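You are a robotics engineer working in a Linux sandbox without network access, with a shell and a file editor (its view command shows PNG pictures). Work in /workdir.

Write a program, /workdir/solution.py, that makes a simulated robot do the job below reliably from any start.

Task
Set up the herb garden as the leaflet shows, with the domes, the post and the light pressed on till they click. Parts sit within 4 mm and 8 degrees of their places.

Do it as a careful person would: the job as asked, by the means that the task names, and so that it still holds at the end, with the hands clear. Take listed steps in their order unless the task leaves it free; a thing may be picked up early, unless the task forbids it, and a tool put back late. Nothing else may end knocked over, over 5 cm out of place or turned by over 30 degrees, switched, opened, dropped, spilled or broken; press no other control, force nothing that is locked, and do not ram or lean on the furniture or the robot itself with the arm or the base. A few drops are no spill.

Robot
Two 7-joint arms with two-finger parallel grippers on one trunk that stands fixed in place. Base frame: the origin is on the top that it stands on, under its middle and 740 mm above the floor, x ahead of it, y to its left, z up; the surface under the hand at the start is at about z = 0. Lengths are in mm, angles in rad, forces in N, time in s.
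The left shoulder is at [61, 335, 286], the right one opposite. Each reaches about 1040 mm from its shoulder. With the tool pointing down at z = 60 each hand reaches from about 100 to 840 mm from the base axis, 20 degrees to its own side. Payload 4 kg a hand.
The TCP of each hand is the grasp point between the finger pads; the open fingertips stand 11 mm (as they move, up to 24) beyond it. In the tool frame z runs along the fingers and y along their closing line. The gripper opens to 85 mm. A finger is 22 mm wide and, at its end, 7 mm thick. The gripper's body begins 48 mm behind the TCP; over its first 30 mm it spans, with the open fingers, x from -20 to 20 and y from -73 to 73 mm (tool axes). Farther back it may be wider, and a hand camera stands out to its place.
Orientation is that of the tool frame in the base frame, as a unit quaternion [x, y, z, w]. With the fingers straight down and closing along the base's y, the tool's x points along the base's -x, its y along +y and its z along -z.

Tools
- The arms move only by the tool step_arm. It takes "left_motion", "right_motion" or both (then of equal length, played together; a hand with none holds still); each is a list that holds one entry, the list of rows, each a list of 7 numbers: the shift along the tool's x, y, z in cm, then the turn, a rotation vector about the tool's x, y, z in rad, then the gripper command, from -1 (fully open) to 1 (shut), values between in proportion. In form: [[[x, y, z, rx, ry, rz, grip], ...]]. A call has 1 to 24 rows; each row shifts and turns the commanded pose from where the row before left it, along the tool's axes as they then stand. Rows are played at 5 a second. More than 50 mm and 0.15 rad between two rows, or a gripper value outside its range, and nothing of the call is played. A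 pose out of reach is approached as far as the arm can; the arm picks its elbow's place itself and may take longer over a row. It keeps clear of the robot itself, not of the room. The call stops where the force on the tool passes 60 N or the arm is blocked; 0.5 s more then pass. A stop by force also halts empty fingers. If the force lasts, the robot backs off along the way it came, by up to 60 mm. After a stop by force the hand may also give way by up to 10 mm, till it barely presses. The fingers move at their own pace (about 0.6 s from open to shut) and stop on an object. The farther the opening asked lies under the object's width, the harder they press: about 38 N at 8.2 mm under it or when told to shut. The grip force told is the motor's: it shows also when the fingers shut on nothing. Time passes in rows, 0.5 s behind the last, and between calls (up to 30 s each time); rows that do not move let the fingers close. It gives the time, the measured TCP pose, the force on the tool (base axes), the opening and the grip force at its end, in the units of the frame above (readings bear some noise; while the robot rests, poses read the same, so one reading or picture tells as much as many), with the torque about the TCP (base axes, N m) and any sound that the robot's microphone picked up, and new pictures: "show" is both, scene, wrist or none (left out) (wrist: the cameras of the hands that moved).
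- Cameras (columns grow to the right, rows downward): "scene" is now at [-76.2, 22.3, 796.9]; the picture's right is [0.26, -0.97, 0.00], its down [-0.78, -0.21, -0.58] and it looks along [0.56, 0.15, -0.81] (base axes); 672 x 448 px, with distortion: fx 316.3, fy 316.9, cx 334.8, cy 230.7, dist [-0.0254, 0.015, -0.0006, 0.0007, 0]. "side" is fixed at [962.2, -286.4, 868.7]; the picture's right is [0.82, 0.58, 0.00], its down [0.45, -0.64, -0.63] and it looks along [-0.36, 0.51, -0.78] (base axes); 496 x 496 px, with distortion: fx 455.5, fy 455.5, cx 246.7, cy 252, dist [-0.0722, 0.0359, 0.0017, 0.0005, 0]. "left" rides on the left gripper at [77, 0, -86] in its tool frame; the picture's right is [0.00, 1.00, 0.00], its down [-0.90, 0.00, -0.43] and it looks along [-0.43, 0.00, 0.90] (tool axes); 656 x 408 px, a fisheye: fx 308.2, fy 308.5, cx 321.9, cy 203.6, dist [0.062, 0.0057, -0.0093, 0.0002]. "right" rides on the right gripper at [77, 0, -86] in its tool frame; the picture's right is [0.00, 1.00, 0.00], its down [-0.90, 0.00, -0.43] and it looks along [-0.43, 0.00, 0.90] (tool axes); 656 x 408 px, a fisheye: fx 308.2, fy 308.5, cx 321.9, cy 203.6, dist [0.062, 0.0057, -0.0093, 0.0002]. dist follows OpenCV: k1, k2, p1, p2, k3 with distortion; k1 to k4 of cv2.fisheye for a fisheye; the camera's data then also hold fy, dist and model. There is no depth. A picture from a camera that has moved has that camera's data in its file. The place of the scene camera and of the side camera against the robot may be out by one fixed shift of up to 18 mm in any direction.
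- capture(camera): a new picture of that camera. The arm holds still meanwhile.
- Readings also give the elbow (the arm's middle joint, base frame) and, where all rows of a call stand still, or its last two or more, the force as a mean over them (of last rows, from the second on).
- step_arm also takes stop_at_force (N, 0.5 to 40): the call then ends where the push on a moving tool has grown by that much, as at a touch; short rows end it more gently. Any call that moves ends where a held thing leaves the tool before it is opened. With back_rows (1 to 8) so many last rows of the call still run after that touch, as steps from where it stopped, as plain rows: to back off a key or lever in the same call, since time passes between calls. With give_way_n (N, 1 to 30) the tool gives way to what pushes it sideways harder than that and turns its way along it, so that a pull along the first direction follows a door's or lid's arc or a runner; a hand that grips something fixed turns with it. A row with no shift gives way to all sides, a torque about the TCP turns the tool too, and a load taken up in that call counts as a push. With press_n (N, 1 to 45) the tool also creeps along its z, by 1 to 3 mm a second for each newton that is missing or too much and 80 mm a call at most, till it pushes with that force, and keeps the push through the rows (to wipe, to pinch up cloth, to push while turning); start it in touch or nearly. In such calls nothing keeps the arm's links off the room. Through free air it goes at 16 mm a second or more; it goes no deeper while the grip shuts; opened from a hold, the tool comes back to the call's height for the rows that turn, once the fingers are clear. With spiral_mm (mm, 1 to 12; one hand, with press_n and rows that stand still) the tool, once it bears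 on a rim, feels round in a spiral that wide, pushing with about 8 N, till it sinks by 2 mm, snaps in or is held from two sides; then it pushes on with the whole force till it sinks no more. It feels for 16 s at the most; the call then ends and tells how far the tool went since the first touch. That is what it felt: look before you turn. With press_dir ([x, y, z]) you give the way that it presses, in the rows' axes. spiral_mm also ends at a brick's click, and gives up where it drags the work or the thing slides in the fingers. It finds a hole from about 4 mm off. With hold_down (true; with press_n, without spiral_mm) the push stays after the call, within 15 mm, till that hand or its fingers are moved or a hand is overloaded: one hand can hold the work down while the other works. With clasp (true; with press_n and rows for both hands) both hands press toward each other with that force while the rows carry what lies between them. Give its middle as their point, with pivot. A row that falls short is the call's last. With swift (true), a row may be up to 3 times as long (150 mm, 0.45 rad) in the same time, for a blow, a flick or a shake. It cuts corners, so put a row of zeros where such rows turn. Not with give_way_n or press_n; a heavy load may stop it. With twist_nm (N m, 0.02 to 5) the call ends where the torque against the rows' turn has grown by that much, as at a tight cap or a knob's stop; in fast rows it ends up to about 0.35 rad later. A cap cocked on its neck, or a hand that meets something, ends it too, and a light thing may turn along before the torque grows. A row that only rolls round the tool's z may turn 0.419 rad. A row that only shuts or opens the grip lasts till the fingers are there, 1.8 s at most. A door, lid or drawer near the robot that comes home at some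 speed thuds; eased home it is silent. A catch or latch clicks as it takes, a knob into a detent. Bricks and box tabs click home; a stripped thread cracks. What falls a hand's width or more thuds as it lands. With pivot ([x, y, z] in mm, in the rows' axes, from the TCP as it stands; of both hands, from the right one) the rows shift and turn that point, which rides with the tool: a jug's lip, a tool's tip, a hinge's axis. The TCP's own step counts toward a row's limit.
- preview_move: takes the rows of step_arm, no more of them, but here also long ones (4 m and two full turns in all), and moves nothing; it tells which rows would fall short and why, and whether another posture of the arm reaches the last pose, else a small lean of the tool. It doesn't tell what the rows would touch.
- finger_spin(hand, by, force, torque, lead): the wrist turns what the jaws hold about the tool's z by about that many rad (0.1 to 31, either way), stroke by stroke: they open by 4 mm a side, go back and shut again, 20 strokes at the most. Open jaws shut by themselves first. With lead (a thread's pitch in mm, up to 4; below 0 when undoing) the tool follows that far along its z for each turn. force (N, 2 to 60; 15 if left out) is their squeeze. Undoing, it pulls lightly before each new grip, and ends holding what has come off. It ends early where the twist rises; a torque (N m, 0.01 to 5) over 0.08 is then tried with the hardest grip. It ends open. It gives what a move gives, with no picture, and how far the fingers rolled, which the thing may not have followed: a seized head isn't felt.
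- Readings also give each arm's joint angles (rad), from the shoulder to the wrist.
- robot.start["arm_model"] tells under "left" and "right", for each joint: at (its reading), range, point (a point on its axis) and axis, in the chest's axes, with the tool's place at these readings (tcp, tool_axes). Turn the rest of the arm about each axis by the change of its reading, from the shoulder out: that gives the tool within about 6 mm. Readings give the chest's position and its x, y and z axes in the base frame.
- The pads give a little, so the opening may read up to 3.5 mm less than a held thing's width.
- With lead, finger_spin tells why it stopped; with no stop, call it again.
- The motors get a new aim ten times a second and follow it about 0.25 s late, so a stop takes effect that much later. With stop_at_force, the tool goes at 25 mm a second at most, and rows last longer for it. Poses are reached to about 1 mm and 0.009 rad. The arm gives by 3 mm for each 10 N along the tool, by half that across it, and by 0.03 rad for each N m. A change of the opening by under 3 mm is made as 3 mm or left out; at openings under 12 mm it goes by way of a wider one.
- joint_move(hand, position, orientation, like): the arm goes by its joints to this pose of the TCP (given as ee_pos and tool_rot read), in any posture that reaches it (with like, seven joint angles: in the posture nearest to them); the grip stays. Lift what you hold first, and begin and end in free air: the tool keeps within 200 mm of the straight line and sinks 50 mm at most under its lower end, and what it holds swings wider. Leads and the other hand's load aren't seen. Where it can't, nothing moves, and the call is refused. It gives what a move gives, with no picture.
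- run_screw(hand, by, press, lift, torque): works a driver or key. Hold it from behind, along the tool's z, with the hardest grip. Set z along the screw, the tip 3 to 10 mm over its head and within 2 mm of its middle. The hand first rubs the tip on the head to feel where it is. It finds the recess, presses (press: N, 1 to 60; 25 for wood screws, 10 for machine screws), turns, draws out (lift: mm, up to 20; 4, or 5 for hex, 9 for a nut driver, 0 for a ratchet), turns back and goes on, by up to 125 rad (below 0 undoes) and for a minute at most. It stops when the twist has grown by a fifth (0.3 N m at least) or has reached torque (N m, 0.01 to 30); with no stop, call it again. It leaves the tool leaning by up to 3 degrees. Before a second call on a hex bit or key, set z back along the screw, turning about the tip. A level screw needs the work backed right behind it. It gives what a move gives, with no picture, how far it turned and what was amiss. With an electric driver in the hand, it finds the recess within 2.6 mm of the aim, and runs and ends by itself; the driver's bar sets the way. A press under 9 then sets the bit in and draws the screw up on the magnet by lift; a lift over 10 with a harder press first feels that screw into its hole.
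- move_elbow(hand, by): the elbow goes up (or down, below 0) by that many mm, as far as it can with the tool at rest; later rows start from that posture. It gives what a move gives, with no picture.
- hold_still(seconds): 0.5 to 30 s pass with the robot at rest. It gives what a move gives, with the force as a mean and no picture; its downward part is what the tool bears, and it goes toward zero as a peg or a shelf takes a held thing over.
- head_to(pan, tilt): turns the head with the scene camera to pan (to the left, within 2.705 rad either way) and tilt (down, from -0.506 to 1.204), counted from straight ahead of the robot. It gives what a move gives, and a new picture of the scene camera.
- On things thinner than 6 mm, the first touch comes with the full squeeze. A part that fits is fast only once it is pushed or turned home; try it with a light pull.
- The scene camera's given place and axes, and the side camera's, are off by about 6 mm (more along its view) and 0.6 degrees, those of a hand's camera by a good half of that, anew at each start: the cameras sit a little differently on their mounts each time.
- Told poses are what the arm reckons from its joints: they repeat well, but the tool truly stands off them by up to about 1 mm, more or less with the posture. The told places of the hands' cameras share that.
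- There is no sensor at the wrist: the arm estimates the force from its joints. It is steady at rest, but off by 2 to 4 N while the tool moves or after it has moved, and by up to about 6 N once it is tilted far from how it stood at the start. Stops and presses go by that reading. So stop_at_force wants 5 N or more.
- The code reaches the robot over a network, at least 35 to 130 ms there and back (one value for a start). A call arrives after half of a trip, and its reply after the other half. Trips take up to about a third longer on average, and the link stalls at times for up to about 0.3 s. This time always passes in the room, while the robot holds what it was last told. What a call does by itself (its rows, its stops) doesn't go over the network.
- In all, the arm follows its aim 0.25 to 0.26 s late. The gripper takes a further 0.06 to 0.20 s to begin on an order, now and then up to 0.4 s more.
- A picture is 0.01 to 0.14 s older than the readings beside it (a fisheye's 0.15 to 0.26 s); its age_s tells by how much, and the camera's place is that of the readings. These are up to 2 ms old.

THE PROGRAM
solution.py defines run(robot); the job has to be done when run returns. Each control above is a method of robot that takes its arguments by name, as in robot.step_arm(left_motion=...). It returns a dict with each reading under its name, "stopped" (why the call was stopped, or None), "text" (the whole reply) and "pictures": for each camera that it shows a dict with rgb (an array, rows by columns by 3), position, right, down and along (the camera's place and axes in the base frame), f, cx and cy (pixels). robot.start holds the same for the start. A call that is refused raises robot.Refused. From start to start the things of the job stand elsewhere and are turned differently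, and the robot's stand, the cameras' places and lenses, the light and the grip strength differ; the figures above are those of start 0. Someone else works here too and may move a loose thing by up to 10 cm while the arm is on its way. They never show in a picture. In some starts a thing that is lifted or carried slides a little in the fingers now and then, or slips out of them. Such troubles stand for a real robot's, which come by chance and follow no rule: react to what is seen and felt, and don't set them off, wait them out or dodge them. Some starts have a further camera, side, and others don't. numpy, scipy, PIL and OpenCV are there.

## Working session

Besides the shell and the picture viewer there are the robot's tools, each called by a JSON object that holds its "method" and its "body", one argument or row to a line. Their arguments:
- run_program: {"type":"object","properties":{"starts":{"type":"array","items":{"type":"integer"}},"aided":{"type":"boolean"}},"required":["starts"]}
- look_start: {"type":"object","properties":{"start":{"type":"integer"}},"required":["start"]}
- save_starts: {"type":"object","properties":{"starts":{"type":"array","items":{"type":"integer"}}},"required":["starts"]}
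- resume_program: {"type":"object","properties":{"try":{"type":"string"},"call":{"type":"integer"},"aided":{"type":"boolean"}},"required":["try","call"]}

Start 0 reads:
time_s: 0.0
left_ee_pos: [491.7, 484.7, 327.5]
left_tool_rot: [0.0, 1.0, 0.0, 0.0]
left_contact_force: [0.0, 0.0, 0.0]
left_wrist_torque: [0.0, 0.0, 0.0]
left_gripper_width: 85.1
left_finger_force: 0.2
left_joint angles: [0.162, 0.415, 0.792, 1.372, -0.291, 1.475, -2.525]
left_elbow: [233.0, 309.0, 668.9]
right_ee_pos: [376.0, -7.9, 328.2]
right_tool_rot: [0.0, 1.0, 0.0, 0.0]
right_contact_force: [0.0, 0.0, 0.0]
right_wrist_torque: [0.0, 0.0, 0.0]
right_gripper_width: 85.1
right_finger_force: 0.0
right_joint angles: [0.777, 0.34, -0.023, 1.374, 0.007, 1.428, 2.342]
right_elbow: [164.1, -236.1, 683.1]
chest position: [0.3, 0.0, 285.8]
chest axes: [[1.0, 0.0, 0.0], [0.0, 1.0, 0.0], [0.0, 0.0, 1.0]]
head pan, tilt: [0.262, 0.948]
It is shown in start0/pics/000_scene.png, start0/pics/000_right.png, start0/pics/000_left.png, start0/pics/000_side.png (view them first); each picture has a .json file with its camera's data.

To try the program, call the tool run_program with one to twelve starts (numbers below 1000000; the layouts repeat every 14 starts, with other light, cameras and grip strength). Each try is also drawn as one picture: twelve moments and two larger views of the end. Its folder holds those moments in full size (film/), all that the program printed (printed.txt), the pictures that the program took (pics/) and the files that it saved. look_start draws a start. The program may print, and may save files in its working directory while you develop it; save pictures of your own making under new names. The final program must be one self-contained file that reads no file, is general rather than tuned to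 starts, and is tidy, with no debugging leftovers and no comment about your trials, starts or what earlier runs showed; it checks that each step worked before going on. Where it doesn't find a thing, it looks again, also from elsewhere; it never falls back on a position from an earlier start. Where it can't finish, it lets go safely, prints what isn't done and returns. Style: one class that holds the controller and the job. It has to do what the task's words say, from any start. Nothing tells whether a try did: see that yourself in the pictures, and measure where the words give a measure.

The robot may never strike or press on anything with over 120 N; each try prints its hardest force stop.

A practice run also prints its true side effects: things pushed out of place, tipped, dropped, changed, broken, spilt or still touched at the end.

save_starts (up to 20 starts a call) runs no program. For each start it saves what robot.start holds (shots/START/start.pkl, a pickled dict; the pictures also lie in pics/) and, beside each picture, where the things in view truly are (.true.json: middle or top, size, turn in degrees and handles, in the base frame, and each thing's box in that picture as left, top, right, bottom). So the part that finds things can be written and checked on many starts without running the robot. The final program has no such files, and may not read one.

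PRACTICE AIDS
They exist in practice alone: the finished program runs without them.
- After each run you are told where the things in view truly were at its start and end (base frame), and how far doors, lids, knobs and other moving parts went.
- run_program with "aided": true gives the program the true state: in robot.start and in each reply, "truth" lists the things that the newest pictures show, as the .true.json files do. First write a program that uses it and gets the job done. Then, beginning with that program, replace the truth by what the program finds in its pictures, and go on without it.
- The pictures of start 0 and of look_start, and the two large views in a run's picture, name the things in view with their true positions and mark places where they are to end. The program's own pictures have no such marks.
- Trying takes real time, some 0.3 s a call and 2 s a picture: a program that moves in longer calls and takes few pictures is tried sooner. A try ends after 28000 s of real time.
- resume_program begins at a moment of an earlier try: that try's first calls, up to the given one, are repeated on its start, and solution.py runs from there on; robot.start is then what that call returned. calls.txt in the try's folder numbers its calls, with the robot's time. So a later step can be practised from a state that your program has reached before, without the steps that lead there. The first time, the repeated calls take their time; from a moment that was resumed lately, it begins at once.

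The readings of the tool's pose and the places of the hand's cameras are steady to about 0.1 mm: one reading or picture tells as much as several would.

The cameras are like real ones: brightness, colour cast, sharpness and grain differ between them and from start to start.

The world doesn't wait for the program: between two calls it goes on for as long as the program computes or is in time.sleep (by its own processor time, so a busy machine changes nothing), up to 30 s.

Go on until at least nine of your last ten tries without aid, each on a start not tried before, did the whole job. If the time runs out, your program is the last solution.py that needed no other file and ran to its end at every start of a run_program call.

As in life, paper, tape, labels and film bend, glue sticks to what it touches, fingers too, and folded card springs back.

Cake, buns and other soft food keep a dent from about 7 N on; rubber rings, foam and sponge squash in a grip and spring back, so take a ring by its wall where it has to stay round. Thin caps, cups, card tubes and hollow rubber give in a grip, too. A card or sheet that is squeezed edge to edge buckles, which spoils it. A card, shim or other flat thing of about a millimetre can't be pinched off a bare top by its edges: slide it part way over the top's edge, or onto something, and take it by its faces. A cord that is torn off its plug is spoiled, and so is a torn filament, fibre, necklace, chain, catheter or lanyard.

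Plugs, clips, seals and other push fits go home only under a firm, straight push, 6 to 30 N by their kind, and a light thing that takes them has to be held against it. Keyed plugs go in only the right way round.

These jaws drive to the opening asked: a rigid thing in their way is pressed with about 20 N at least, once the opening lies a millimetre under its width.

```bash
cd /workdir; ls -laR . | head -50; cat start0/pics/*.json; nproc; free -g; python3 -c "import cv2, scipy, numpy, sys; print(cv2.__version__, scipy.__version__, numpy.__version__, sys.version)"; pip list 2>/dev/null
```

```text
.:
total 16
drwxr-xr-x  4 agent agent 4096 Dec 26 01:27 .
drwxr-xr-x 22 root  root  4096 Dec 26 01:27 ..
drwxr-xr-x  2 agent agent 4096 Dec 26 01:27 pics
drwxr-xr-x  3 agent agent 4096 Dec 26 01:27 start0

./pics:
total 8
drwxr-xr-x 2 agent agent 4096 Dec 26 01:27 .
drwxr-xr-x 4 agent agent 4096 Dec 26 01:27 ..

./start0:
total 12
drwxr-xr-x 3 agent agent 4096 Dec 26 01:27 .
drwxr-xr-x 4 agent agent 4096 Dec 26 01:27 ..
drwxr-xr-x 2 agent agent 4096 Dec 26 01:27 pics

./start0/pics:
total 1580
drwxr-xr-x 2 agent agent   4096 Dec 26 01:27 .
drwxr-xr-x 3 agent agent   4096 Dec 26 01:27 ..
-rw-r--r-- 1 agent agent    269 Jan  1  1970 000_left.json
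-rw-r--r-- 1 agent agent 365168 Jan  1  1970 000_left.png
-rw-r--r-- 1 agent agent    267 Jan  1  1970 000_right.json
-rw-r--r-- 1 agent agent 368559 Jan  1  1970 000_right.png
-rw-r--r-- 1 agent agent    271 Jan  1  1970 000_scene.json
-rw-r--r-- 1 agent agent 437249 Jan  1  1970 000_scene.png
-rw-r--r-- 1 agent agent    273 Jan  1  1970 000_side.json
-rw-r--r-- 1 agent agent 415524 Jan  1  1970 000_side.png
{"position": [414.9, 483.1, 414.1], "right": [0.0017, 1.0, -0.0006], "down": [0.9032, -0.0012, 0.4293], "along": [0.4293, -0.0011, -0.9032], "f": 308.2, "cx": 321.9, "cy": 203.6, "fy": 308.5, "dist": [0.062, 0.0057, -0.0093, 0.0002], "model": "fisheye", "age_s": 0.175}{"position": [299.0, -8.0, 415.3], "right": [0.0013, 1.0, -0.001], "down": [0.9031, -0.0007, 0.4295], "along": [0.4295, -0.0014, -0.9031], "f": 308.2, "cx": 321.9, "cy": 203.6, "fy": 308.5, "dist": [0.062, 0.0057, -0.0093, 0.0002], "model": "fisheye", "age_s": 0.196}{"position": [-76.2, 22.3, 796.9], "right": [0.258, -0.9661, 0.0], "down": [-0.7848, -0.2096, -0.5832], "along": [0.5634, 0.1505, -0.8124], "f": 316.3, "cx": 334.8, "cy": 230.7, "fy": 316.9, "dist": [-0.0254, 0.015, -0.0006, 0.0007, 0], "model": "radial", "age_s": 0.046}{"position": [962.2, -286.4, 868.7], "right": [0.8179, 0.5754, 0.0], "down": [0.4486, -0.6375, -0.6264], "along": [-0.3604, 0.5123, -0.7795], "f": 455.5, "cx": 246.7, "cy": 252.0, "fy": 455.5, "dist": [-0.0722, 0.0359, 0.0017, 0.0005, 0], "model": "radial", "age_s": 0.041}2
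               total        used        free      shared  buff/cache   available
Mem:               3           0           3           0           0           3
Swap:              0           0           0
4.12.0 1.16.1 2.3.5 3.13.15 (main, Aug  5 2026, 12:25:43) [GCC 15.3.0]
```

View /workdir/start0/pics/000_scene.png

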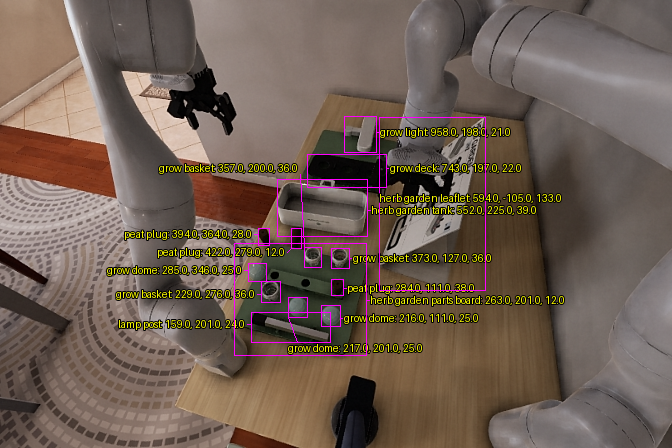

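View /workdir/start0/pics/000_right.png

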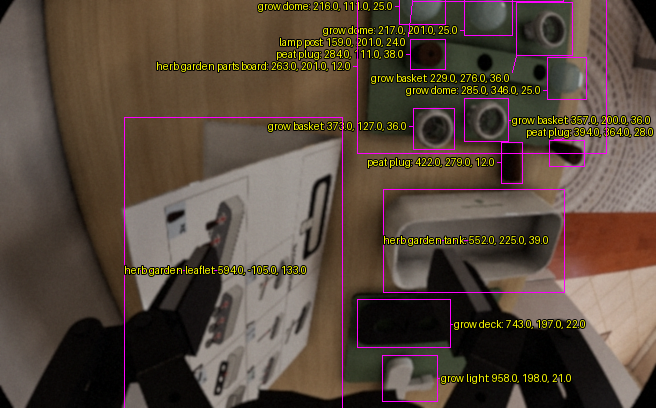

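View /workdir/start0/pics/000_left.png

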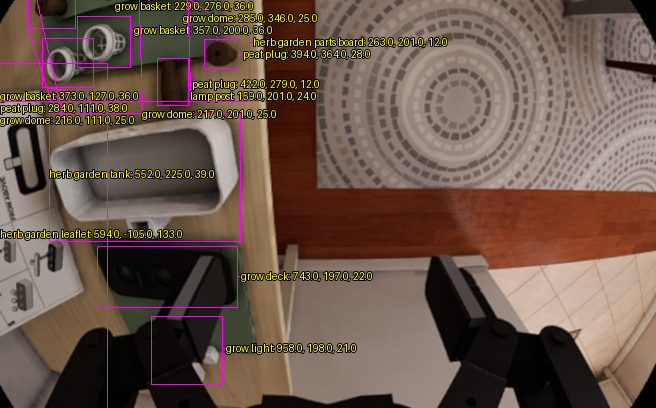

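View /workdir/start0/pics/000_side.png

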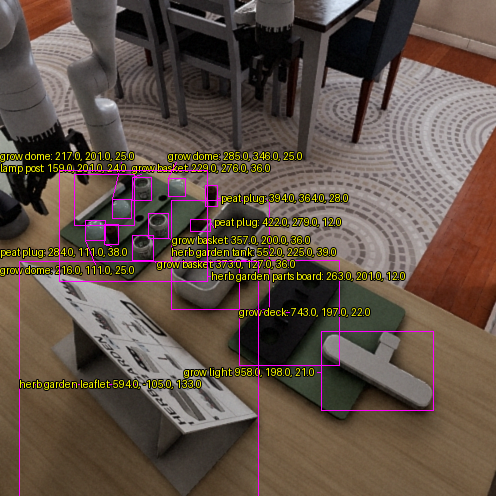

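{"method": "save_starts", "body": {
  "starts": [0,1,2,3,4,5,6,7,8,9,10,11,12,13]
}}

```text
shots/0: start.pkl, pics/000_scene.true.json, pics/000_right.true.json, pics/000_left.true.json, pics/000_side.true.json
shots/1: start.pkl, pics/000_scene.true.json, pics/000_right.true.json, pics/000_left.true.json, pics/000_side.true.json
shots/2: start.pkl, pics/000_scene.true.json, pics/000_right.true.json, pics/000_left.true.json, pics/000_side.true.json
shots/3: start.pkl, pics/000_scene.true.json, pics/000_right.true.json, pics/000_left.true.json, pics/000_side.true.json
shots/4: start.pkl, pics/000_scene.true.json, pics/000_right.true.json, pics/000_left.true.json, pics/000_side.true.json
shots/5: start.pkl, pics/000_scene.true.json, pics/000_right.true.json, pics/000_left.true.json, pics/000_side.true.json
shots/6: start.pkl, pics/000_scene.true.json, pics/000_right.true.json, pics/000_left.true.json, pics/000_side.true.json
shots/7: start.pkl, pics/000_scene.true.json, pics/000_right.true.json, pics/000_left.true.json, pics/000_side.true.json
shots/8: start.pkl, pics/000_scene.true.json, pics/000_right.true.json, pics/000_left.true.json, pics/000_side.true.json
shots/9: start.pkl, pics/000_scene.true.json, pics/000_right.true.json, pics/000_left.true.json, pics/000_side.true.json
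shots/10: start.pkl, pics/000_scene.true.json, pics/000_right.true.json, pics/000_left.true.json, pics/000_side.true.json
shots/11: start.pkl, pics/000_scene.true.json, pics/000_right.true.json, pics/000_left.true.json, pics/000_side.true.json
shots/12: start.pkl, pics/000_scene.true.json, pics/000_right.true.json, pics/000_left.true.json, pics/000_side.true.json
shots/13: start.pkl, pics/000_scene.true.json, pics/000_right.true.json, pics/000_left.true.json, pics/000_side.true.json
```

```bash
cd /workdir; ls shots/0 shots/0/pics shots/1/pics; cat shots/0/pics/000_scene.true.json; python3 -c "
import pickle
d=pickle.load(open('shots/0/start.pkl','rb'))
for k,v in d.items():
    if k=='pictures':
        for c,p in v.items(): print(c,{a:(b if a!='rgb' else b.shape) for a,b in p.items()})
    else: print(k,v)
"
```

```text
shots/0:
pics
start.pkl

shots/0/pics:
000_left.json
000_left.png
000_left.true.json
000_right.json
000_right.png
000_right.true.json
000_scene.json
000_scene.png
000_scene.true.json
000_side.json
000_side.png
000_side.true.json

shots/1/pics:
000_left.json
000_left.png
000_left.true.json
000_right.json
000_right.png
000_right.true.json
000_scene.json
000_scene.png
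000_scene.true.json
000_side.json
000_side.png
000_side.true.json
{"time_s": 0.0, "things": [{"name": "herb garden tank", "centre": [552.0, 225.0, 39.0], "size": [270.0, 148.0, 78.0], "yaw": -87.0, "tilt": 0, "foot_top_z": [0.0, 78.0], "box": [277, 179, 367, 236]}, {"name": "grow deck", "centre": [743.0, 197.0, 22.0], "size": [270.0, 116.0, 23.0], "yaw": -91.0, "tilt": 0, "foot_top_z": [10.0, 33.0], "box": [307, 154, 386, 187]}, {"name": "grow basket", "centre": [229.0, 276.0, 36.0], "size": [49.0, 48.0, 52.0], "yaw": 82.0, "tilt": 0, "foot_top_z": [10.0, 62.0], "box": [261, 281, 280, 302]}, {"name": "peat plug", "centre": [422.0, 279.0, 12.0], "size": [29.0, 28.0, 56.0], "yaw": 127.0, "tilt": 82, "foot_top_z": [-9.0, 34.0], "box": [291, 228, 301, 248]}, {"name": "grow basket", "centre": [357.0, 200.0, 36.0], "size": [49.0, 48.0, 52.0], "yaw": 180.0, "tilt": 0, "foot_top_z": [10.0, 62.0], "box": [304, 247, 321, 267]}, {"name": "peat plug", "centre": [394.0, 364.0, 28.0], "size": [29.0, 28.0, 56.0], "yaw": 73.0, "tilt": 0, "foot_top_z": [0.0, 56.0], "box": [258, 228, 269, 245]}, {"name": "grow basket", "centre": [373.0, 127.0, 36.0], "size": [49.0, 48.0, 52.0], "yaw": 44.0, "tilt": 0, "foot_top_z": [10.0, 62.0], "box": [331, 248, 349, 268]}, {"name": "peat plug", "centre": [284.0, 111.0, 38.0], "size": [29.0, 28.0, 56.0], "yaw": 180.0, "tilt": 0, "foot_top_z": [10.0, 66.0], "box": [331, 279, 343, 295]}, {"name": "grow dome", "centre": [285.0, 346.0, 25.0], "size": [49.0, 48.0, 29.0], "yaw": 97.0, "tilt": 0, "foot_top_z": [10.0, 39.0], "box": [248, 263, 266, 281]}, {"name": "grow dome", "centre": [217.0, 201.0, 25.0], "size": [49.0, 48.0, 29.0], "yaw": 180.0, "tilt": 0, "foot_top_z": [10.0, 39.0], "box": [288, 297, 307, 317]}, {"name": "grow dome", "centre": [216.0, 111.0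, 25.0], "size": [49.0, 48.0, 29.0], "yaw": 180.0, "tilt": 0, "foot_top_z": [10.0, 39.0], "box": [321, 305, 340, 326]}, {"name": "lamp post", "centre": [159.0, 201.0, 24.0], "size": [28.0, 18.0, 200.0], "yaw": 0.0, "tilt": 90, "foot_top_z": [15.0, 33.0], "box": [251, 312, 330, 342]}, {"name": "grow light", "centre": [958.0, 198.0, 21.0], "size": [230.0, 114.0, 22.0], "yaw": 4.0, "tilt": 5, "foot_top_z": [-1.0, 43.0], "box": [344, 116, 376, 152]}, {"name": "herb garden leaflet", "centre": [594.0, -105.0, 133.0], "size": [420.0, 193.0, 265.0], "yaw": 172.0, "tilt": 0, "foot_top_z": [0.0, 265.0], "box": [379, 117, 485, 290]}, {"name": "herb garden parts board", "centre": [263.0, 201.0, 12.0], "size": [260.0, 300.0, 24.0], "yaw": 180.0, "tilt": 0, "foot_top_z": [0.0, 24.0], "box": [234, 243, 366, 355]}]}stopped None
text time_s: 0.0
left_ee_pos: [491.7, 484.7, 327.5]
left_tool_rot: [0.0, 1.0, 0.0, 0.0]
left_contact_force: [0.0, 0.0, 0.0]
left_wrist_torque: [0.0, 0.0, 0.0]
left_gripper_width: 85.1
left_finger_force: 0.2
left_joint angles: [0.162, 0.415, 0.792, 1.372, -0.291, 1.475, -2.525]
left_elbow: [233.0, 309.0, 668.9]
right_ee_pos: [376.0, -7.9, 328.2]
right_tool_rot: [0.0, 1.0, 0.0, 0.0]
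right_contact_force: [0.0, 0.0, 0.0]
right_wrist_torque: [0.0, 0.0, 0.0]
right_gripper_width: 85.1
right_finger_force: 0.0
right_joint angles: [0.777, 0.34, -0.023, 1.374, 0.007, 1.428, 2.342]
right_elbow: [164.1, -236.1, 683.1]
chest position: [0.3, 0.0, 285.8]
chest axes: [[1.0, 0.0, 0.0], [0.0, 1.0, 0.0], [0.0, 0.0, 1.0]]
head pan, tilt: [0.262, 0.948]
time_s 0.0
left_ee_pos [491.7, 484.7, 327.5]
left_tool_rot [0.0, 1.0, 0.0, 0.0]
left_contact_force [0.0, 0.0, 0.0]
left_wrist_torque [0.0, 0.0, 0.0]
left_gripper_width 85.1
left_finger_force 0.2
left_joint angles [0.162, 0.415, 0.792, 1.372, -0.291, 1.475, -2.525]
left_elbow [233.0, 309.0, 668.9]
right_ee_pos [376.0, -7.9, 328.2]
right_tool_rot [0.0, 1.0, 0.0, 0.0]
right_contact_force [0.0, 0.0, 0.0]
right_wrist_torque [0.0, 0.0, 0.0]
right_gripper_width 85.1
right_finger_force 0.0
right_joint angles [0.777, 0.34, -0.023, 1.374, 0.007, 1.428, 2.342]
right_elbow [164.1, -236.1, 683.1]
chest position [0.3, 0.0, 285.8]
chest axes [[1.0, 0.0, 0.0], [0.0, 1.0, 0.0], [0.0, 0.0, 1.0]]
head pan, tilt [0.262, 0.948]
scene {'position': array([-76.2,  22.3, 796.9]), 'right': array([ 0.258 , -0.9661,  0.    ]), 'down': array([-0.7848, -0.2096, -0.5832]), 'along': array([ 0.5634,  0.1505, -0.8124]), 'f': 316.3, 'cx': 334.8, 'cy': 230.7, 'fy': 316.9, 'dist': array([-0.0254,  0.015 , -0.0006,  0.0007,  0.    ]), 'model': 'radial', 'age_s': 0.046, 'rgb': (448, 672, 3)}
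right {'position': array([299. ,  -8. , 415.3]), 'right': array([ 0.0013,  1.    , -0.001 ]), 'down': array([ 9.031e-01, -7.000e-04,  4.295e-01]), 'along': array([ 0.4295, -0.0014, -0.9031]), 'f': 308.2, 'cx': 321.9, 'cy': 203.6, 'fy': 308.5, 'dist': array([ 0.062 ,  0.0057, -0.0093,  0.0002]), 'model': 'fisheye', 'age_s': 0.196, 'rgb': (408, 656, 3)}
left {'position': array([414.9, 483.1, 414.1]), 'right': array([ 1.7e-03,  1.0e+00, -6.0e-04]), 'down': array([ 0.9032, -0.0012,  0.4293]), 'along': array([ 0.4293, -0.0011, -0.9032]), 'f': 308.2, 'cx': 321.9, 'cy': 203.6, 'fy': 308.5, 'dist': array([ 0.062 ,  0.0057, -0.0093,  0.0002]), 'model': 'fisheye', 'age_s': 0.175, 'rgb': (408, 656, 3)}
side {'position': array([ 962.2, -286.4,  868.7]), 'right': array([0.8179, 0.5754, 0.    ]), 'down': array([ 0.4486, -0.6375, -0.6264]), 'along': array([-0.3604,  0.5123, -0.7795]), 'f': 455.5, 'cx': 246.7, 'cy': 252.0, 'fy': 455.5, 'dist': array([-0.0722,  0.0359,  0.0017,  0.0005,  0.    ]), 'model': 'radial', 'age_s': 0.041, 'rgb': (496, 496, 3)}
arm_model {'left': {'at': [0.16162, 0.41469, 0.79255, 1.37165, -0.29164, 1.47411, -2.52549], 'range': [[-3.05433, 3.05433], [-2.19911, 2.19911], [-3.05433, 3.05433], [0.03491, 2.53073], [-3.05433, 3.05433], [-2.04204, 2.04204], [-3.05433, 3.05433]], 'point': [[60.0, 330.0, -128.3], [60.9, 335.3, 0.0], [145.6, 328.0, 192.6], [232.6, 309.2, 383.3], [405.4, 424.0, 361.4], [491.5, 484.7, 351.2], [491.6, 484.7, 183.8]], 'axis': [[0.0, 0.0, -1.0], [0.1608, 0.987, 0.0], [0.3977, -0.0648, 0.9152], [-0.5303, 0.7977, 0.2869], [0.8126, 0.5748, -0.0962], [-0.5774, 0.8164, 0.0007], [-0.0002, 0.0007, -1.0]], 'slides': [False, False, False, False, False, False, False], 'tcp': [491.6, 484.8, 41.7], 'tool_axes': [[-1.0, 0.0005, 0.0002], [0.0005, 1.0, 0.0007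], [-0.0002, 0.0007, -1.0]]}, 'right': {'at': [0.7765, 0.34016, -0.02234, 1.37392, 0.0075, 1.4275, 2.34276], 'range': [[-3.05433, 3.05433], [-2.19911, 2.19911], [-3.05433, 3.05433], [0.03491, 2.53073], [-3.05433, 3.05433], [-2.04204, 2.04204], [-3.05433, 3.05433]], 'point': [[60.0, -330.0, -128.3], [63.8, -333.8, 0.0], [118.3, -289.2, 198.4], [163.8, -235.5, 396.7], [303.2, -83.3, 367.0], [376.2, -8.0, 351.9], [376.1, -7.9, 184.4]], 'axis': [[0.0, 0.0, 1.0], [-0.7008, 0.7133, 0.0], [-0.238, -0.2339, -0.9427], [-0.7157, 0.6984, 0.0075], [-0.6905, -0.7091, 0.1428], [-0.7165, 0.6976, 0.0001], [0.0, -0.0001, 1.0]], 'slides': [False, False, False, False, False, False, False], 'tcp': [376.1, -7.9, 42.4], 'tool_axes': [[-1.0, 0.0001, 0.0], [0.0001, 1.0, 0.0001], [0.0, 0.0001, -1.0]]}}
```

```bash
cd /workdir; python3 -c "
import pickle, json
for s in range(14):
    d=pickle.load(open(f'shots/{s}/start.pkl','rb'))
    print('=== start',s, d['left_ee_pos'], d['right_ee_pos'], d['chest position'], d['head pan, tilt'], list(d['pictures']), d['pictures']['scene']['position'], d['pictures']['scene']['rgb'].shape, d['pictures']['scene']['f'], d['pictures']['left']['f'], d['pictures']['left']['rgb'].shape)
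    seen={}
    for c in d['pictures']:
        for t in json.load(open(f'shots/{s}/pics/000_{c}.true.json'))['things']:
            seen[(t['name'],tuple(t['centre']))]=t
    for k in sorted(seen):
        t=seen[k]; print('  ',t['name'],t['centre'],t['size'],t['yaw'],t['tilt'],t['foot_top_z'], {a:b for a,b in t.items() if a not in ('name','centre','size','yaw','tilt','foot_top_z','box')} or '')
"
```

```text
=== start 0 [491.7, 484.7, 327.5] [376.0, -7.9, 328.2] [0.3, 0.0, 285.8] [0.262, 0.948] ['scene', 'right', 'left', 'side'] [-76.2  22.3 796.9] (448, 672, 3) 316.3 308.2 (408, 656, 3)
   grow basket [229.0, 276.0, 36.0] [49.0, 48.0, 52.0] 82.0 0 [10.0, 62.0] 
   grow basket [357.0, 200.0, 36.0] [49.0, 48.0, 52.0] 180.0 0 [10.0, 62.0] 
   grow basket [373.0, 127.0, 36.0] [49.0, 48.0, 52.0] 44.0 0 [10.0, 62.0] 
   grow deck [743.0, 197.0, 22.0] [270.0, 116.0, 23.0] -91.0 0 [10.0, 33.0] 
   grow dome [216.0, 111.0, 25.0] [49.0, 48.0, 29.0] 180.0 0 [10.0, 39.0] 
   grow dome [217.0, 201.0, 25.0] [49.0, 48.0, 29.0] 180.0 0 [10.0, 39.0] 
   grow dome [285.0, 346.0, 25.0] [49.0, 48.0, 29.0] 97.0 0 [10.0, 39.0] 
   grow light [958.0, 198.0, 21.0] [230.0, 114.0, 22.0] 4.0 5 [-1.0, 43.0] 
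   herb garden leaflet [594.0, -105.0, 133.0] [420.0, 193.0, 265.0] 172.0 0 [0.0, 265.0] 
   herb garden parts board [263.0, 201.0, 12.0] [260.0, 300.0, 24.0] 180.0 0 [0.0, 24.0] 
   herb garden tank [552.0, 225.0, 39.0] [270.0, 148.0, 78.0] -87.0 0 [0.0, 78.0] 
   lamp post [159.0, 201.0, 24.0] [28.0, 18.0, 200.0] 0.0 90 [15.0, 33.0] 
   peat plug [284.0, 111.0, 38.0] [29.0, 28.0, 56.0] 180.0 0 [10.0, 66.0] 
   peat plug [394.0, 364.0, 28.0] [29.0, 28.0, 56.0] 73.0 0 [0.0, 56.0] 
   peat plug [422.0, 279.0, 12.0] [29.0, 28.0, 56.0] 127.0 82 [-9.0, 34.0] 
=== start 1 [429.8, 394.6, 323.8] [457.3, -44.2, 265.0] [0.0, -0.0, 286.0] [0.29, 0.925] ['scene', 'right', 'left', 'side'] [-75.2  25.2 798.8] (448, 672, 3) 291.2 308.2 (408, 656, 3)
   grow basket [393.0, 110.0, 36.0] [49.0, 48.0, 52.0] 179.0 0 [10.0, 62.0] 
   grow basket [394.0, 325.0, 36.0] [49.0, 48.0, 52.0] -95.0 0 [10.0, 62.0] 
   grow basket [406.0, 214.0, 36.0] [49.0, 48.0, 52.0] -74.0 0 [10.0, 62.0] 
   grow deck [806.0, 264.0, 22.0] [270.0, 116.0, 23.0] -95.0 0 [10.0, 33.0] 
   grow dome [253.0, 114.0, 25.0] [49.0, 48.0, 29.0] 179.0 0 [10.0, 39.0] 
   grow dome [255.0, 204.0, 25.0] [49.0, 48.0, 29.0] 179.0 0 [10.0, 39.0] 
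   grow dome [303.0, 362.0, 22.0] [49.0, 48.0, 29.0] 119.0 20 [-3.0, 47.0] 
   grow light [968.0, 175.0, 21.0] [230.0, 114.0, 22.0] 82.0 0 [10.0, 32.0] 
   herb garden leaflet [512.0, -104.0, 133.0] [420.0, 193.0, 265.0] -173.0 0 [0.0, 265.0] 
   herb garden parts board [301.0, 203.0, 12.0] [260.0, 300.0, 24.0] 179.0 0 [0.0, 24.0] 
   herb garden tank [561.0, 208.0, 39.0] [270.0, 148.0, 78.0] 103.0 0 [0.0, 78.0] 
   lamp post [197.0, 205.0, 24.0] [28.0, 18.0, 200.0] -1.0 90 [15.0, 33.0] 
   peat plug [292.0, 293.0, 38.0] [29.0, 28.0, 56.0] 104.0 0 [10.0, 66.0] 
   peat plug [321.0, 112.0, 38.0] [29.0, 28.0, 56.0] 179.0 0 [10.0, 66.0] 
   peat plug [323.0, 202.0, 38.0] [29.0, 28.0, 56.0] 179.0 0 [10.0, 66.0] 
=== start 2 [461.6, 406.2, 357.0] [374.6, 31.2, 279.2] [-0.1, -0.0, 285.9] [0.38, 0.941] ['scene', 'right', 'left', 'side'] [-78.9  32.4 797.5] (448, 672, 3) 325.8 308.2 (408, 656, 3)
   grow basket [190.0, 348.0, 36.0] [49.0, 48.0, 52.0] 127.0 0 [10.0, 62.0] 
   grow basket [240.0, 127.0, 36.0] [49.0, 48.0, 52.0] -43.0 0 [10.0, 62.0] 
   grow basket [348.0, 121.0, 36.0] [49.0, 48.0, 52.0] 89.0 0 [10.0, 62.0] 
   grow deck [824.0, 213.0, 22.0] [270.0, 116.0, 23.0] -92.0 0 [10.0, 33.0] 
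   grow dome [229.0, 202.0, 25.0] [49.0, 48.0, 29.0] -180.0 0 [10.0, 39.0] 
   grow dome [271.0, 348.0, 25.0] [49.0, 48.0, 29.0] -176.0 0 [10.0, 39.0] 
   grow dome [421.0, 118.0, 21.0] [49.0, 48.0, 29.0] -92.0 16 [0.0, 41.0] 
   grow light [997.0, 172.0, 21.0] [230.0, 114.0, 22.0] 100.0 0 [10.0, 32.0] 
   herb garden leaflet [541.0, -102.0, 133.0] [420.0, 193.0, 265.0] 169.0 0 [0.0, 265.0] 
   herb garden parts board [275.0, 202.0, 12.0] [260.0, 300.0, 24.0] 180.0 0 [0.0, 24.0] 
   herb garden tank [596.0, 244.0, 39.0] [270.0, 148.0, 78.0] 61.0 0 [0.0, 78.0] 
   lamp post [171.0, 202.0, 24.0] [28.0, 18.0, 200.0] 0.0 90 [15.0, 33.0] 
   peat plug [236.0, 268.0, 38.0] [29.0, 28.0, 56.0] -84.0 0 [10.0, 66.0] 
   peat plug [297.0, 202.0, 38.0] [29.0, 28.0, 56.0] 180.0 0 [10.0, 66.0] 
   peat plug [297.0, 292.0, 38.0] [29.0, 28.0, 56.0] 180.0 0 [10.0, 66.0] 
=== start 3 [403.1, 422.1, 350.0] [375.2, 27.6, 269.4] [0.0, 0.0, 286.0] [0.478, 1.012] ['scene', 'right', 'left', 'side'] [-87.6  37.5 791.5] (448, 672, 3) 333.3 308.2 (408, 656, 3)
   grow basket [369.0, 202.0, 36.0] [49.0, 48.0, 52.0] -180.0 0 [10.0, 62.0] 
   grow basket [378.0, 325.0, 36.0] [49.0, 48.0, 52.0] 13.0 0 [10.0, 62.0] 
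   grow basket [441.0, 99.0, 19.0] [49.0, 48.0, 52.0] 79.0 74 [-19.0, 57.0] 
   grow deck [809.0, 170.0, 22.0] [270.0, 116.0, 23.0] -90.0 0 [10.0, 33.0] 
   grow dome [229.0, 112.0, 25.0] [49.0, 48.0, 29.0] -180.0 0 [10.0, 39.0] 
   grow dome [229.0, 202.0, 25.0] [49.0, 48.0, 29.0] -180.0 0 [10.0, 39.0] 
   grow dome [229.0, 292.0, 25.0] [49.0, 48.0, 29.0] -180.0 0 [10.0, 39.0] 
   grow light [1029.0, 162.0, 20.0] [230.0, 114.0, 22.0] 8.0 5 [-1.0, 42.0] 
   herb garden leaflet [583.0, -106.0, 133.0] [420.0, 193.0, 265.0] 177.0 0 [0.0, 265.0] 
   herb garden parts board [275.0, 202.0, 12.0] [260.0, 300.0, 24.0] -180.0 0 [0.0, 24.0] 
   herb garden tank [574.0, 232.0, 39.0] [270.0, 148.0, 78.0] 1.0 0 [0.0, 78.0] 
   lamp post [171.0, 202.0, 24.0] [28.0, 18.0, 200.0] 0.0 90 [15.0, 33.0] 
   peat plug [164.0, 60.0, 38.0] [29.0, 28.0, 56.0] 170.0 0 [10.0, 66.0] 
   peat plug [224.0, 363.0, 28.0] [29.0, 28.0, 56.0] -168.0 0 [0.0, 56.0] 
   peat plug [317.0, 334.0, 38.0] [29.0, 28.0, 56.0] 8.0 0 [10.0, 66.0] 
=== start 4 [498.5, 548.3, 297.1] [376.2, -0.9, 359.1] [0.3, -0.1, 285.7] [0.546, 0.902] ['scene', 'right', 'left', 'side'] [-83.   46.9 801. ] (448, 672, 3) 320.0 308.2 (408, 656, 3)
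   grow basket [235.0, 127.0, 36.0] [49.0, 48.0, 52.0] 26.0 0 [10.0, 62.0] 
   grow basket [402.0, 104.0, 36.0] [49.0, 48.0, 52.0] 171.0 0 [10.0, 62.0] 
   grow basket [459.0, 189.0, 20.0] [49.0, 48.0, 52.0] -75.0 74 [-12.0, 52.0] 
   grow deck [830.0, 183.0, 22.0] [270.0, 116.0, 23.0] -93.0 0 [10.0, 33.0] 
   grow dome [189.0, 46.0, 23.0] [49.0, 48.0, 29.0] -32.0 22 [-3.0, 48.0] 
   grow dome [244.0, 214.0, 25.0] [49.0, 48.0, 29.0] 33.0 0 [10.0, 39.0] 
   grow dome [402.0, 348.0, 21.0] [49.0, 48.0, 29.0] -63.0 17 [-3.0, 45.0] 
   grow light [983.0, 167.0, 21.0] [230.0, 114.0, 22.0] -92.0 0 [10.0, 32.0] 
   herb garden leaflet [522.0, -92.0, 133.0] [420.0, 193.0, 265.0] 178.0 0 [0.0, 265.0] 
   herb garden parts board [281.0, 195.0, 12.0] [260.0, 300.0, 24.0] 175.0 0 [0.0, 24.0] 
   herb garden tank [577.0, 220.0, 39.0] [270.0, 148.0, 78.0] 77.0 0 [0.0, 78.0] 
   lamp post [178.0, 205.0, 24.0] [28.0, 18.0, 200.0] -5.0 90 [15.0, 33.0] 
   peat plug [201.0, 345.0, 38.0] [29.0, 28.0, 56.0] -169.0 0 [10.0, 66.0] 
   peat plug [295.0, 104.0, 38.0] [29.0, 28.0, 56.0] 175.0 0 [10.0, 66.0] 
   peat plug [312.0, 283.0, 38.0] [29.0, 28.0, 56.0] 175.0 0 [10.0, 66.0] 
=== start 5 [506.3, 521.5, 310.4] [376.0, -15.7, 352.4] [-0.2, -0.1, 285.7] [0.255, 0.979] ['scene', 'right', 'left', 'side'] [-78.5  21.3 794.2] (448, 672, 3) 355.0 308.2 (408, 656, 3)
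   grow basket [342.0, 330.0, 36.0] [49.0, 48.0, 52.0] -81.0 0 [10.0, 62.0] 
   grow basket [356.0, 197.0, 36.0] [49.0, 48.0, 52.0] -177.0 0 [10.0, 62.0] 
   grow basket [360.0, 107.0, 36.0] [49.0, 48.0, 52.0] -177.0 0 [10.0, 62.0] 
   grow deck [733.0, 196.0, 22.0] [270.0, 116.0, 23.0] -94.0 0 [10.0, 33.0] 
   grow dome [192.0, 47.0, 25.0] [49.0, 48.0, 29.0] 4.0 0 [10.0, 39.0] 
   grow dome [211.0, 280.0, 25.0] [49.0, 48.0, 29.0] -177.0 0 [10.0, 39.0] 
   grow dome [238.0, 204.0, 25.0] [49.0, 48.0, 29.0] 158.0 0 [10.0, 39.0] 
   grow light [885.0, 185.0, 21.0] [230.0, 114.0, 22.0] -94.0 0 [10.0, 32.0] 
   herb garden leaflet [598.0, -101.0, 133.0] [420.0, 193.0, 265.0] 174.0 0 [0.0, 265.0] 
   herb garden parts board [262.0, 193.0, 12.0] [260.0, 300.0, 24.0] -177.0 0 [0.0, 24.0] 
   herb garden tank [553.0, 207.0, 39.0] [270.0, 148.0, 78.0] -88.0 0 [0.0, 78.0] 
   lamp post [158.0, 188.0, 24.0] [28.0, 18.0, 200.0] 3.0 90 [15.0, 33.0] 
   peat plug [215.0, 337.0, 38.0] [29.0, 28.0, 56.0] 103.0 0 [10.0, 66.0] 
   peat plug [279.0, 284.0, 38.0] [29.0, 28.0, 56.0] -177.0 0 [10.0, 66.0] 
   peat plug [288.0, 104.0, 38.0] [29.0, 28.0, 56.0] -177.0 0 [10.0, 66.0] 
=== start 6 [514.4, 521.1, 299.9] [375.9, -13.7, 290.1] [-0.1, -0.1, 285.7] [0.499, 0.99] ['scene', 'right', 'left', 'side'] [-86.7  39.9 793.4] (448, 672, 3) 322.1 308.2 (408, 656, 3)
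   grow basket [364.0, 207.0, 36.0] [49.0, 48.0, 52.0] 178.0 0 [10.0, 62.0] 
   grow basket [453.0, 327.0, 19.0] [49.0, 48.0, 52.0] 38.0 74 [-16.0, 54.0] 
   grow basket [456.0, 119.0, 20.0] [49.0, 48.0, 52.0] -126.0 74 [-18.0, 57.0] 
   grow deck [791.0, 199.0, 22.0] [270.0, 116.0, 23.0] 76.0 0 [10.0, 33.0] 
   grow dome [222.0, 122.0, 25.0] [49.0, 48.0, 29.0] 178.0 0 [10.0, 39.0] 
   grow dome [225.0, 212.0, 25.0] [49.0, 48.0, 29.0] 178.0 0 [10.0, 39.0] 
   grow dome [275.0, 368.0, 22.0] [49.0, 48.0, 29.0] -148.0 21 [-3.0, 48.0] 
   grow light [990.0, 143.0, 21.0] [230.0, 114.0, 22.0] -74.0 0 [10.0, 32.0] 
   herb garden leaflet [574.0, -103.0, 133.0] [420.0, 193.0, 265.0] 179.0 0 [0.0, 265.0] 
   herb garden parts board [270.0, 210.0, 12.0] [260.0, 300.0, 24.0] 178.0 0 [0.0, 24.0] 
   herb garden tank [586.0, 164.0, 39.0] [270.0, 148.0, 78.0] -80.0 0 [0.0, 78.0] 
   lamp post [167.0, 213.0, 24.0] [28.0, 18.0, 200.0] -2.0 90 [15.0, 33.0] 
   peat plug [212.0, 332.0, 38.0] [29.0, 28.0, 56.0] -5.0 0 [10.0, 66.0] 
   peat plug [218.0, 281.0, 38.0] [29.0, 28.0, 56.0] 135.0 0 [10.0, 66.0] 
   peat plug [343.0, 142.0, 38.0] [29.0, 28.0, 56.0] -16.0 0 [10.0, 66.0] 
=== start 7 [420.7, 486.1, 356.5] [375.6, 23.7, 304.8] [0.0, -0.0, 285.9] [0.571, 1.063] ['scene', 'right', 'left', 'side'] [-94.9  41.7 787.6] (448, 672, 3) 324.8 308.2 (408, 656, 3)
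   grow basket [371.0, 145.0, 36.0] [49.0, 48.0, 52.0] 170.0 0 [10.0, 62.0] 
   grow basket [384.0, 300.0, 36.0] [49.0, 48.0, 52.0] 100.0 0 [10.0, 62.0] 
   grow basket [394.0, 222.0, 36.0] [49.0, 48.0, 52.0] 141.0 0 [10.0, 62.0] 
   grow deck [812.0, 189.0, 22.0] [270.0, 116.0, 23.0] -78.0 0 [10.0, 33.0] 
   grow dome [145.0, 59.0, 20.0] [49.0, 48.0, 29.0] 104.0 15 [-2.0, 43.0] 
   grow dome [194.0, 365.0, 23.0] [49.0, 48.0, 29.0] 137.0 22 [-4.0, 49.0] 
   grow dome [235.0, 176.0, 25.0] [49.0, 48.0, 29.0] -77.0 0 [10.0, 39.0] 
   grow light [1012.0, 204.0, 23.0] [230.0, 114.0, 22.0] 132.0 7 [-2.0, 47.0] 
   herb garden leaflet [517.0, -100.0, 133.0] [420.0, 193.0, 265.0] 178.0 0 [0.0, 265.0] 
   herb garden parts board [283.0, 199.0, 12.0] [260.0, 300.0, 24.0] 175.0 0 [0.0, 24.0] 
   herb garden tank [591.0, 218.0, 39.0] [270.0, 148.0, 78.0] 99.0 0 [0.0, 78.0] 
   lamp post [180.0, 209.0, 24.0] [28.0, 18.0, 200.0] -5.0 90 [15.0, 33.0] 
   peat plug [231.0, 289.0, 38.0] [29.0, 28.0, 56.0] -8.0 0 [10.0, 66.0] 
   peat plug [305.0, 197.0, 38.0] [29.0, 28.0, 56.0] 175.0 0 [10.0, 66.0] 
   peat plug [316.0, 362.0, 28.0] [29.0, 28.0, 56.0] -108.0 0 [0.0, 56.0] 
=== start 8 [499.8, 479.0, 302.3] [376.0, 9.3, 278.3] [-0.1, -0.1, 285.7] [0.693, 0.929] ['scene', 'right', 'left', 'side'] [-92.1  56.3 798.7] (448, 672, 3) 276.6 308.2 (408, 656, 3)
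   grow basket [352.0, 302.0, 36.0] [49.0, 48.0, 52.0] 71.0 0 [10.0, 62.0] 
   grow basket [369.0, 202.0, 36.0] [49.0, 48.0, 52.0] -180.0 0 [10.0, 62.0] 
   grow basket [394.0, 104.0, 36.0] [49.0, 48.0, 52.0] -120.0 0 [10.0, 62.0] 
   grow deck [821.0, 218.0, 22.0] [270.0, 116.0, 23.0] -91.0 0 [10.0, 33.0] 
   grow dome [229.0, 112.0, 25.0] [49.0, 48.0, 29.0] -180.0 0 [10.0, 39.0] 
   grow dome [229.0, 202.0, 25.0] [49.0, 48.0, 29.0] -180.0 0 [10.0, 39.0] 
   grow dome [248.0, 329.0, 25.0] [49.0, 48.0, 29.0] 20.0 0 [10.0, 39.0] 
   grow light [1027.0, 222.0, 21.0] [230.0, 114.0, 22.0] -165.0 0 [10.0, 32.0] 
   herb garden leaflet [586.0, -89.0, 133.0] [420.0, 193.0, 265.0] -178.0 0 [0.0, 265.0] 
   herb garden parts board [275.0, 202.0, 12.0] [260.0, 300.0, 24.0] -180.0 0 [0.0, 24.0] 
   herb garden tank [558.0, 177.0, 39.0] [270.0, 148.0, 78.0] -83.0 0 [0.0, 78.0] 
   lamp post [171.0, 202.0, 24.0] [28.0, 18.0, 200.0] 0.0 90 [15.0, 33.0] 
   peat plug [187.0, 364.0, 28.0] [29.0, 28.0, 56.0] -5.0 0 [0.0, 56.0] 
   peat plug [297.0, 202.0, 38.0] [29.0, 28.0, 56.0] -180.0 0 [10.0, 66.0] 
   peat plug [327.0, 120.0, 38.0] [29.0, 28.0, 56.0] 179.0 0 [10.0, 66.0] 
=== start 9 [500.8, 440.9, 266.1] [375.0, 31.9, 275.4] [-0.2, -0.1, 285.6] [0.688, 0.946] ['scene', 'right', 'left', 'side'] [-92.9  55.1 797.1] (448, 672, 3) 295.1 308.2 (408, 656, 3)
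   grow basket [325.0, 310.0, 36.0] [49.0, 48.0, 52.0] -65.0 0 [10.0, 62.0] 
   grow basket [362.0, 196.0, 36.0] [49.0, 48.0, 52.0] -180.0 0 [10.0, 62.0] 
   grow basket [363.0, 106.0, 36.0] [49.0, 48.0, 52.0] -180.0 0 [10.0, 62.0] 
   grow deck [802.0, 230.0, 22.0] [270.0, 116.0, 23.0] -92.0 0 [10.0, 33.0] 
   grow dome [213.0, 359.0, 21.0] [49.0, 48.0, 29.0] 127.0 17 [-3.0, 44.0] 
   grow dome [222.0, 195.0, 25.0] [49.0, 48.0, 29.0] -180.0 0 [10.0, 39.0] 
   grow dome [223.0, 105.0, 25.0] [49.0, 48.0, 29.0] -180.0 0 [10.0, 39.0] 
   grow light [1013.0, 240.0, 21.0] [230.0, 114.0, 22.0] -99.0 0 [10.0, 32.0] 
   herb garden leaflet [487.0, -90.0, 133.0] [420.0, 193.0, 265.0] 175.0 0 [0.0, 265.0] 
   herb garden parts board [268.0, 195.0, 12.0] [260.0, 300.0, 24.0] -180.0 0 [0.0, 24.0] 
   herb garden tank [571.0, 224.0, 39.0] [270.0, 148.0, 78.0] -55.0 0 [0.0, 78.0] 
   lamp post [164.0, 194.0, 24.0] [28.0, 18.0, 200.0] 0.0 90 [15.0, 33.0] 
   peat plug [155.0, 59.0, 38.0] [29.0, 28.0, 56.0] 43.0 0 [10.0, 66.0] 
   peat plug [230.0, 282.0, 38.0] [29.0, 28.0, 56.0] -177.0 0 [10.0, 66.0] 
   peat plug [290.0, 195.0, 38.0] [29.0, 28.0, 56.0] -180.0 0 [10.0, 66.0] 
=== start 10 [465.0, 591.8, 278.4] [374.0, 42.8, 313.3] [0.1, -0.1, 285.8] [0.518, 1.018] ['scene', 'right', 'left', 'side'] [-89.6  40.2 791. ] (448, 672, 3) 293.2 308.2 (408, 656, 3)
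   grow basket [348.0, 104.0, 36.0] [49.0, 48.0, 52.0] 178.0 0 [10.0, 62.0] 
   grow basket [351.0, 194.0, 36.0] [49.0, 48.0, 52.0] 178.0 0 [10.0, 62.0] 
   grow basket [377.0, 320.0, 36.0] [49.0, 48.0, 52.0] -39.0 0 [10.0, 62.0] 
   grow deck [753.0, 180.0, 22.0] [270.0, 116.0, 23.0] -76.0 0 [10.0, 33.0] 
   grow dome [208.0, 109.0, 25.0] [49.0, 48.0, 29.0] 178.0 0 [10.0, 39.0] 
   grow dome [212.0, 199.0, 25.0] [49.0, 48.0, 29.0] 178.0 0 [10.0, 39.0] 
   grow dome [215.0, 364.0, 21.0] [49.0, 48.0, 29.0] -68.0 16 [-2.0, 44.0] 
   grow light [940.0, 276.0, 21.0] [230.0, 114.0, 22.0] -26.0 0 [10.0, 32.0] 
   herb garden leaflet [642.0, -105.0, 133.0] [420.0, 193.0, 265.0] -178.0 0 [0.0, 265.0] 
   herb garden parts board [258.0, 198.0, 12.0] [260.0, 300.0, 24.0] 178.0 0 [0.0, 24.0] 
   herb garden tank [526.0, 233.0, 39.0] [270.0, 148.0, 78.0] 90.0 0 [0.0, 78.0] 
   lamp post [154.0, 202.0, 24.0] [28.0, 18.0, 200.0] -2.0 90 [15.0, 33.0] 
   peat plug [276.0, 107.0, 38.0] [29.0, 28.0, 56.0] 178.0 0 [10.0, 66.0] 
   peat plug [276.0, 316.0, 38.0] [29.0, 28.0, 56.0] -166.0 0 [10.0, 66.0] 
   peat plug [351.0, 246.0, 38.0] [29.0, 28.0, 56.0] -92.0 0 [10.0, 66.0] 
=== start 11 [512.8, 455.2, 258.6] [376.2, -19.4, 330.4] [-0.1, 0.0, 285.7] [0.627, 0.88] ['scene', 'right', 'left', 'side'] [-85.7  53.8 802.9] (448, 672, 3) 319.5 308.2 (408, 656, 3)
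   grow basket [300.0, 376.0, 19.0] [49.0, 48.0, 52.0] 139.0 74 [-16.0, 54.0] 
   grow basket [393.0, 139.0, 36.0] [49.0, 48.0, 52.0] 78.0 0 [10.0, 62.0] 
   grow basket [396.0, 220.0, 36.0] [49.0, 48.0, 52.0] -14.0 0 [10.0, 62.0] 
   grow deck [800.0, 183.0, 22.0] [270.0, 116.0, 23.0] 86.0 0 [10.0, 33.0] 
   grow dome [229.0, 282.0, 25.0] [49.0, 48.0, 29.0] -179.0 0 [10.0, 39.0] 
   grow dome [234.0, 102.0, 25.0] [49.0, 48.0, 29.0] -179.0 0 [10.0, 39.0] 
   grow dome [401.0, 348.0, 20.0] [49.0, 48.0, 29.0] 24.0 15 [-2.0, 43.0] 
   grow light [1018.0, 182.0, 19.0] [230.0, 114.0, 22.0] -28.0 6 [-5.0, 44.0] 
   herb garden leaflet [619.0, -95.0, 133.0] [420.0, 193.0, 265.0] -176.0 0 [0.0, 265.0] 
   herb garden parts board [277.0, 193.0, 12.0] [260.0, 300.0, 24.0] -179.0 0 [0.0, 24.0] 
   herb garden tank [607.0, 170.0, 39.0] [270.0, 148.0, 78.0] 87.0 0 [0.0, 78.0] 
   lamp post [173.0, 190.0, 24.0] [28.0, 18.0, 200.0] 1.0 90 [15.0, 33.0] 
   peat plug [158.0, 323.0, 38.0] [29.0, 28.0, 56.0] 15.0 0 [10.0, 66.0] 
   peat plug [221.0, 174.0, 38.0] [29.0, 28.0, 56.0] 26.0 0 [10.0, 66.0] 
   peat plug [302.0, 103.0, 38.0] [29.0, 28.0, 56.0] -179.0 0 [10.0, 66.0] 
=== start 12 [401.3, 366.9, 304.6] [456.9, -46.7, 272.1] [-0.0, 0.1, 285.9] [0.59, 0.956] ['scene', 'right', 'left', 'side'] [-88.5  47.9 796.3] (448, 672, 3) 312.3 308.2 (408, 656, 3)
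   grow basket [360.0, 273.0, 36.0] [49.0, 48.0, 52.0] 73.0 0 [10.0, 62.0] 
   grow basket [369.0, 202.0, 36.0] [49.0, 48.0, 52.0] -180.0 0 [10.0, 62.0] 
   grow basket [393.0, 109.0, 36.0] [49.0, 48.0, 52.0] -13.0 0 [10.0, 62.0] 
   grow deck [807.0, 215.0, 22.0] [270.0, 116.0, 23.0] -95.0 0 [10.0, 33.0] 
   grow dome [160.0, 44.0, 21.0] [49.0, 48.0, 29.0] -162.0 16 [-3.0, 44.0] 
   grow dome [229.0, 112.0, 25.0] [49.0, 48.0, 29.0] -180.0 0 [10.0, 39.0] 
   grow dome [248.0, 349.0, 25.0] [49.0, 48.0, 29.0] 89.0 0 [10.0, 39.0] 
   grow light [1024.0, 210.0, 21.0] [230.0, 114.0, 22.0] -168.0 0 [10.0, 32.0] 
   herb garden leaflet [599.0, -94.0, 133.0] [420.0, 193.0, 265.0] -178.0 0 [0.0, 265.0] 
   herb garden parts board [275.0, 202.0, 12.0] [260.0, 300.0, 24.0] -180.0 0 [0.0, 24.0] 
   herb garden tank [575.0, 172.0, 39.0] [270.0, 148.0, 78.0] -180.0 0 [0.0, 78.0] 
   lamp post [171.0, 202.0, 24.0] [28.0, 18.0, 200.0] 0.0 90 [15.0, 33.0] 
   peat plug [297.0, 112.0, 38.0] [29.0, 28.0, 56.0] -180.0 0 [10.0, 66.0] 
   peat plug [297.0, 202.0, 38.0] [29.0, 28.0, 56.0] -180.0 0 [10.0, 66.0] 
   peat plug [435.0, 376.0, 12.0] [29.0, 28.0, 56.0] 139.0 82 [-12.0, 36.0] 
=== start 13 [477.3, 465.1, 302.4] [374.3, 37.9, 270.4] [-0.1, -0.1, 285.7] [0.239, 0.906] ['scene', 'right', 'left', 'side'] [-72.6  21.4 800.6] (448, 672, 3) 278.6 308.2 (408, 656, 3)
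   grow basket [352.0, 193.0, 36.0] [49.0, 48.0, 52.0] -179.0 0 [10.0, 62.0] 
   grow basket [354.0, 103.0, 36.0] [49.0, 48.0, 52.0] -179.0 0 [10.0, 62.0] 
   grow basket [368.0, 282.0, 36.0] [49.0, 48.0, 52.0] 36.0 0 [10.0, 62.0] 
   grow deck [856.0, 199.0, 22.0] [270.0, 116.0, 23.0] -89.0 0 [10.0, 33.0] 
   grow dome [154.0, 355.0, 21.0] [49.0, 48.0, 29.0] 160.0 16 [-2.0, 43.0] 
   grow dome [192.0, 34.0, 23.0] [49.0, 48.0, 29.0] 13.0 23 [-2.0, 48.0] 
   grow dome [220.0, 158.0, 25.0] [49.0, 48.0, 29.0] -50.0 0 [10.0, 39.0] 
   grow light [1008.0, 201.0, 21.0] [230.0, 114.0, 22.0] -89.0 0 [10.0, 32.0] 
   herb garden leaflet [601.0, -101.0, 133.0] [420.0, 193.0, 265.0] -179.0 0 [0.0, 265.0] 
   herb garden parts board [258.0, 191.0, 12.0] [260.0, 300.0, 24.0] -179.0 0 [0.0, 24.0] 
   herb garden tank [583.0, 170.0, 39.0] [270.0, 148.0, 78.0] 75.0 0 [0.0, 78.0] 
   lamp post [154.0, 190.0, 24.0] [28.0, 18.0, 200.0] 1.0 90 [15.0, 33.0] 
   peat plug [238.0, 241.0, 38.0] [29.0, 28.0, 56.0] 69.0 0 [10.0, 66.0] 
   peat plug [272.0, 320.0, 38.0] [29.0, 28.0, 56.0] -168.0 0 [10.0, 66.0] 
   peat plug [282.0, 102.0, 38.0] [29.0, 28.0, 56.0] -179.0 0 [10.0, 66.0] 
```

```bash
cd /workdir; mkdir -p v; python3 -c "
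import pickle, cv2, numpy as np
ims=[]
for s in range(14):
    d=pickle.load(open(f'shots/{s}/start.pkl','rb'))
    im=d['pictures']['scene']['rgb'][:,:,::-1].copy()
    cv2.putText(im,str(s),(10,30),0,1,(0,255,255),2)
    ims.append(cv2.resize(im,(672,448)))
ims+= [np.zeros_like(ims[0])]*4
for k in range(3):
    cv2.imwrite(f'v/m{k}.png',np.vstack([np.hstack(ims[6*k+2*r:6*k+2*r+2]) for r in range(3)]))
"
```

```text
(no output)
```

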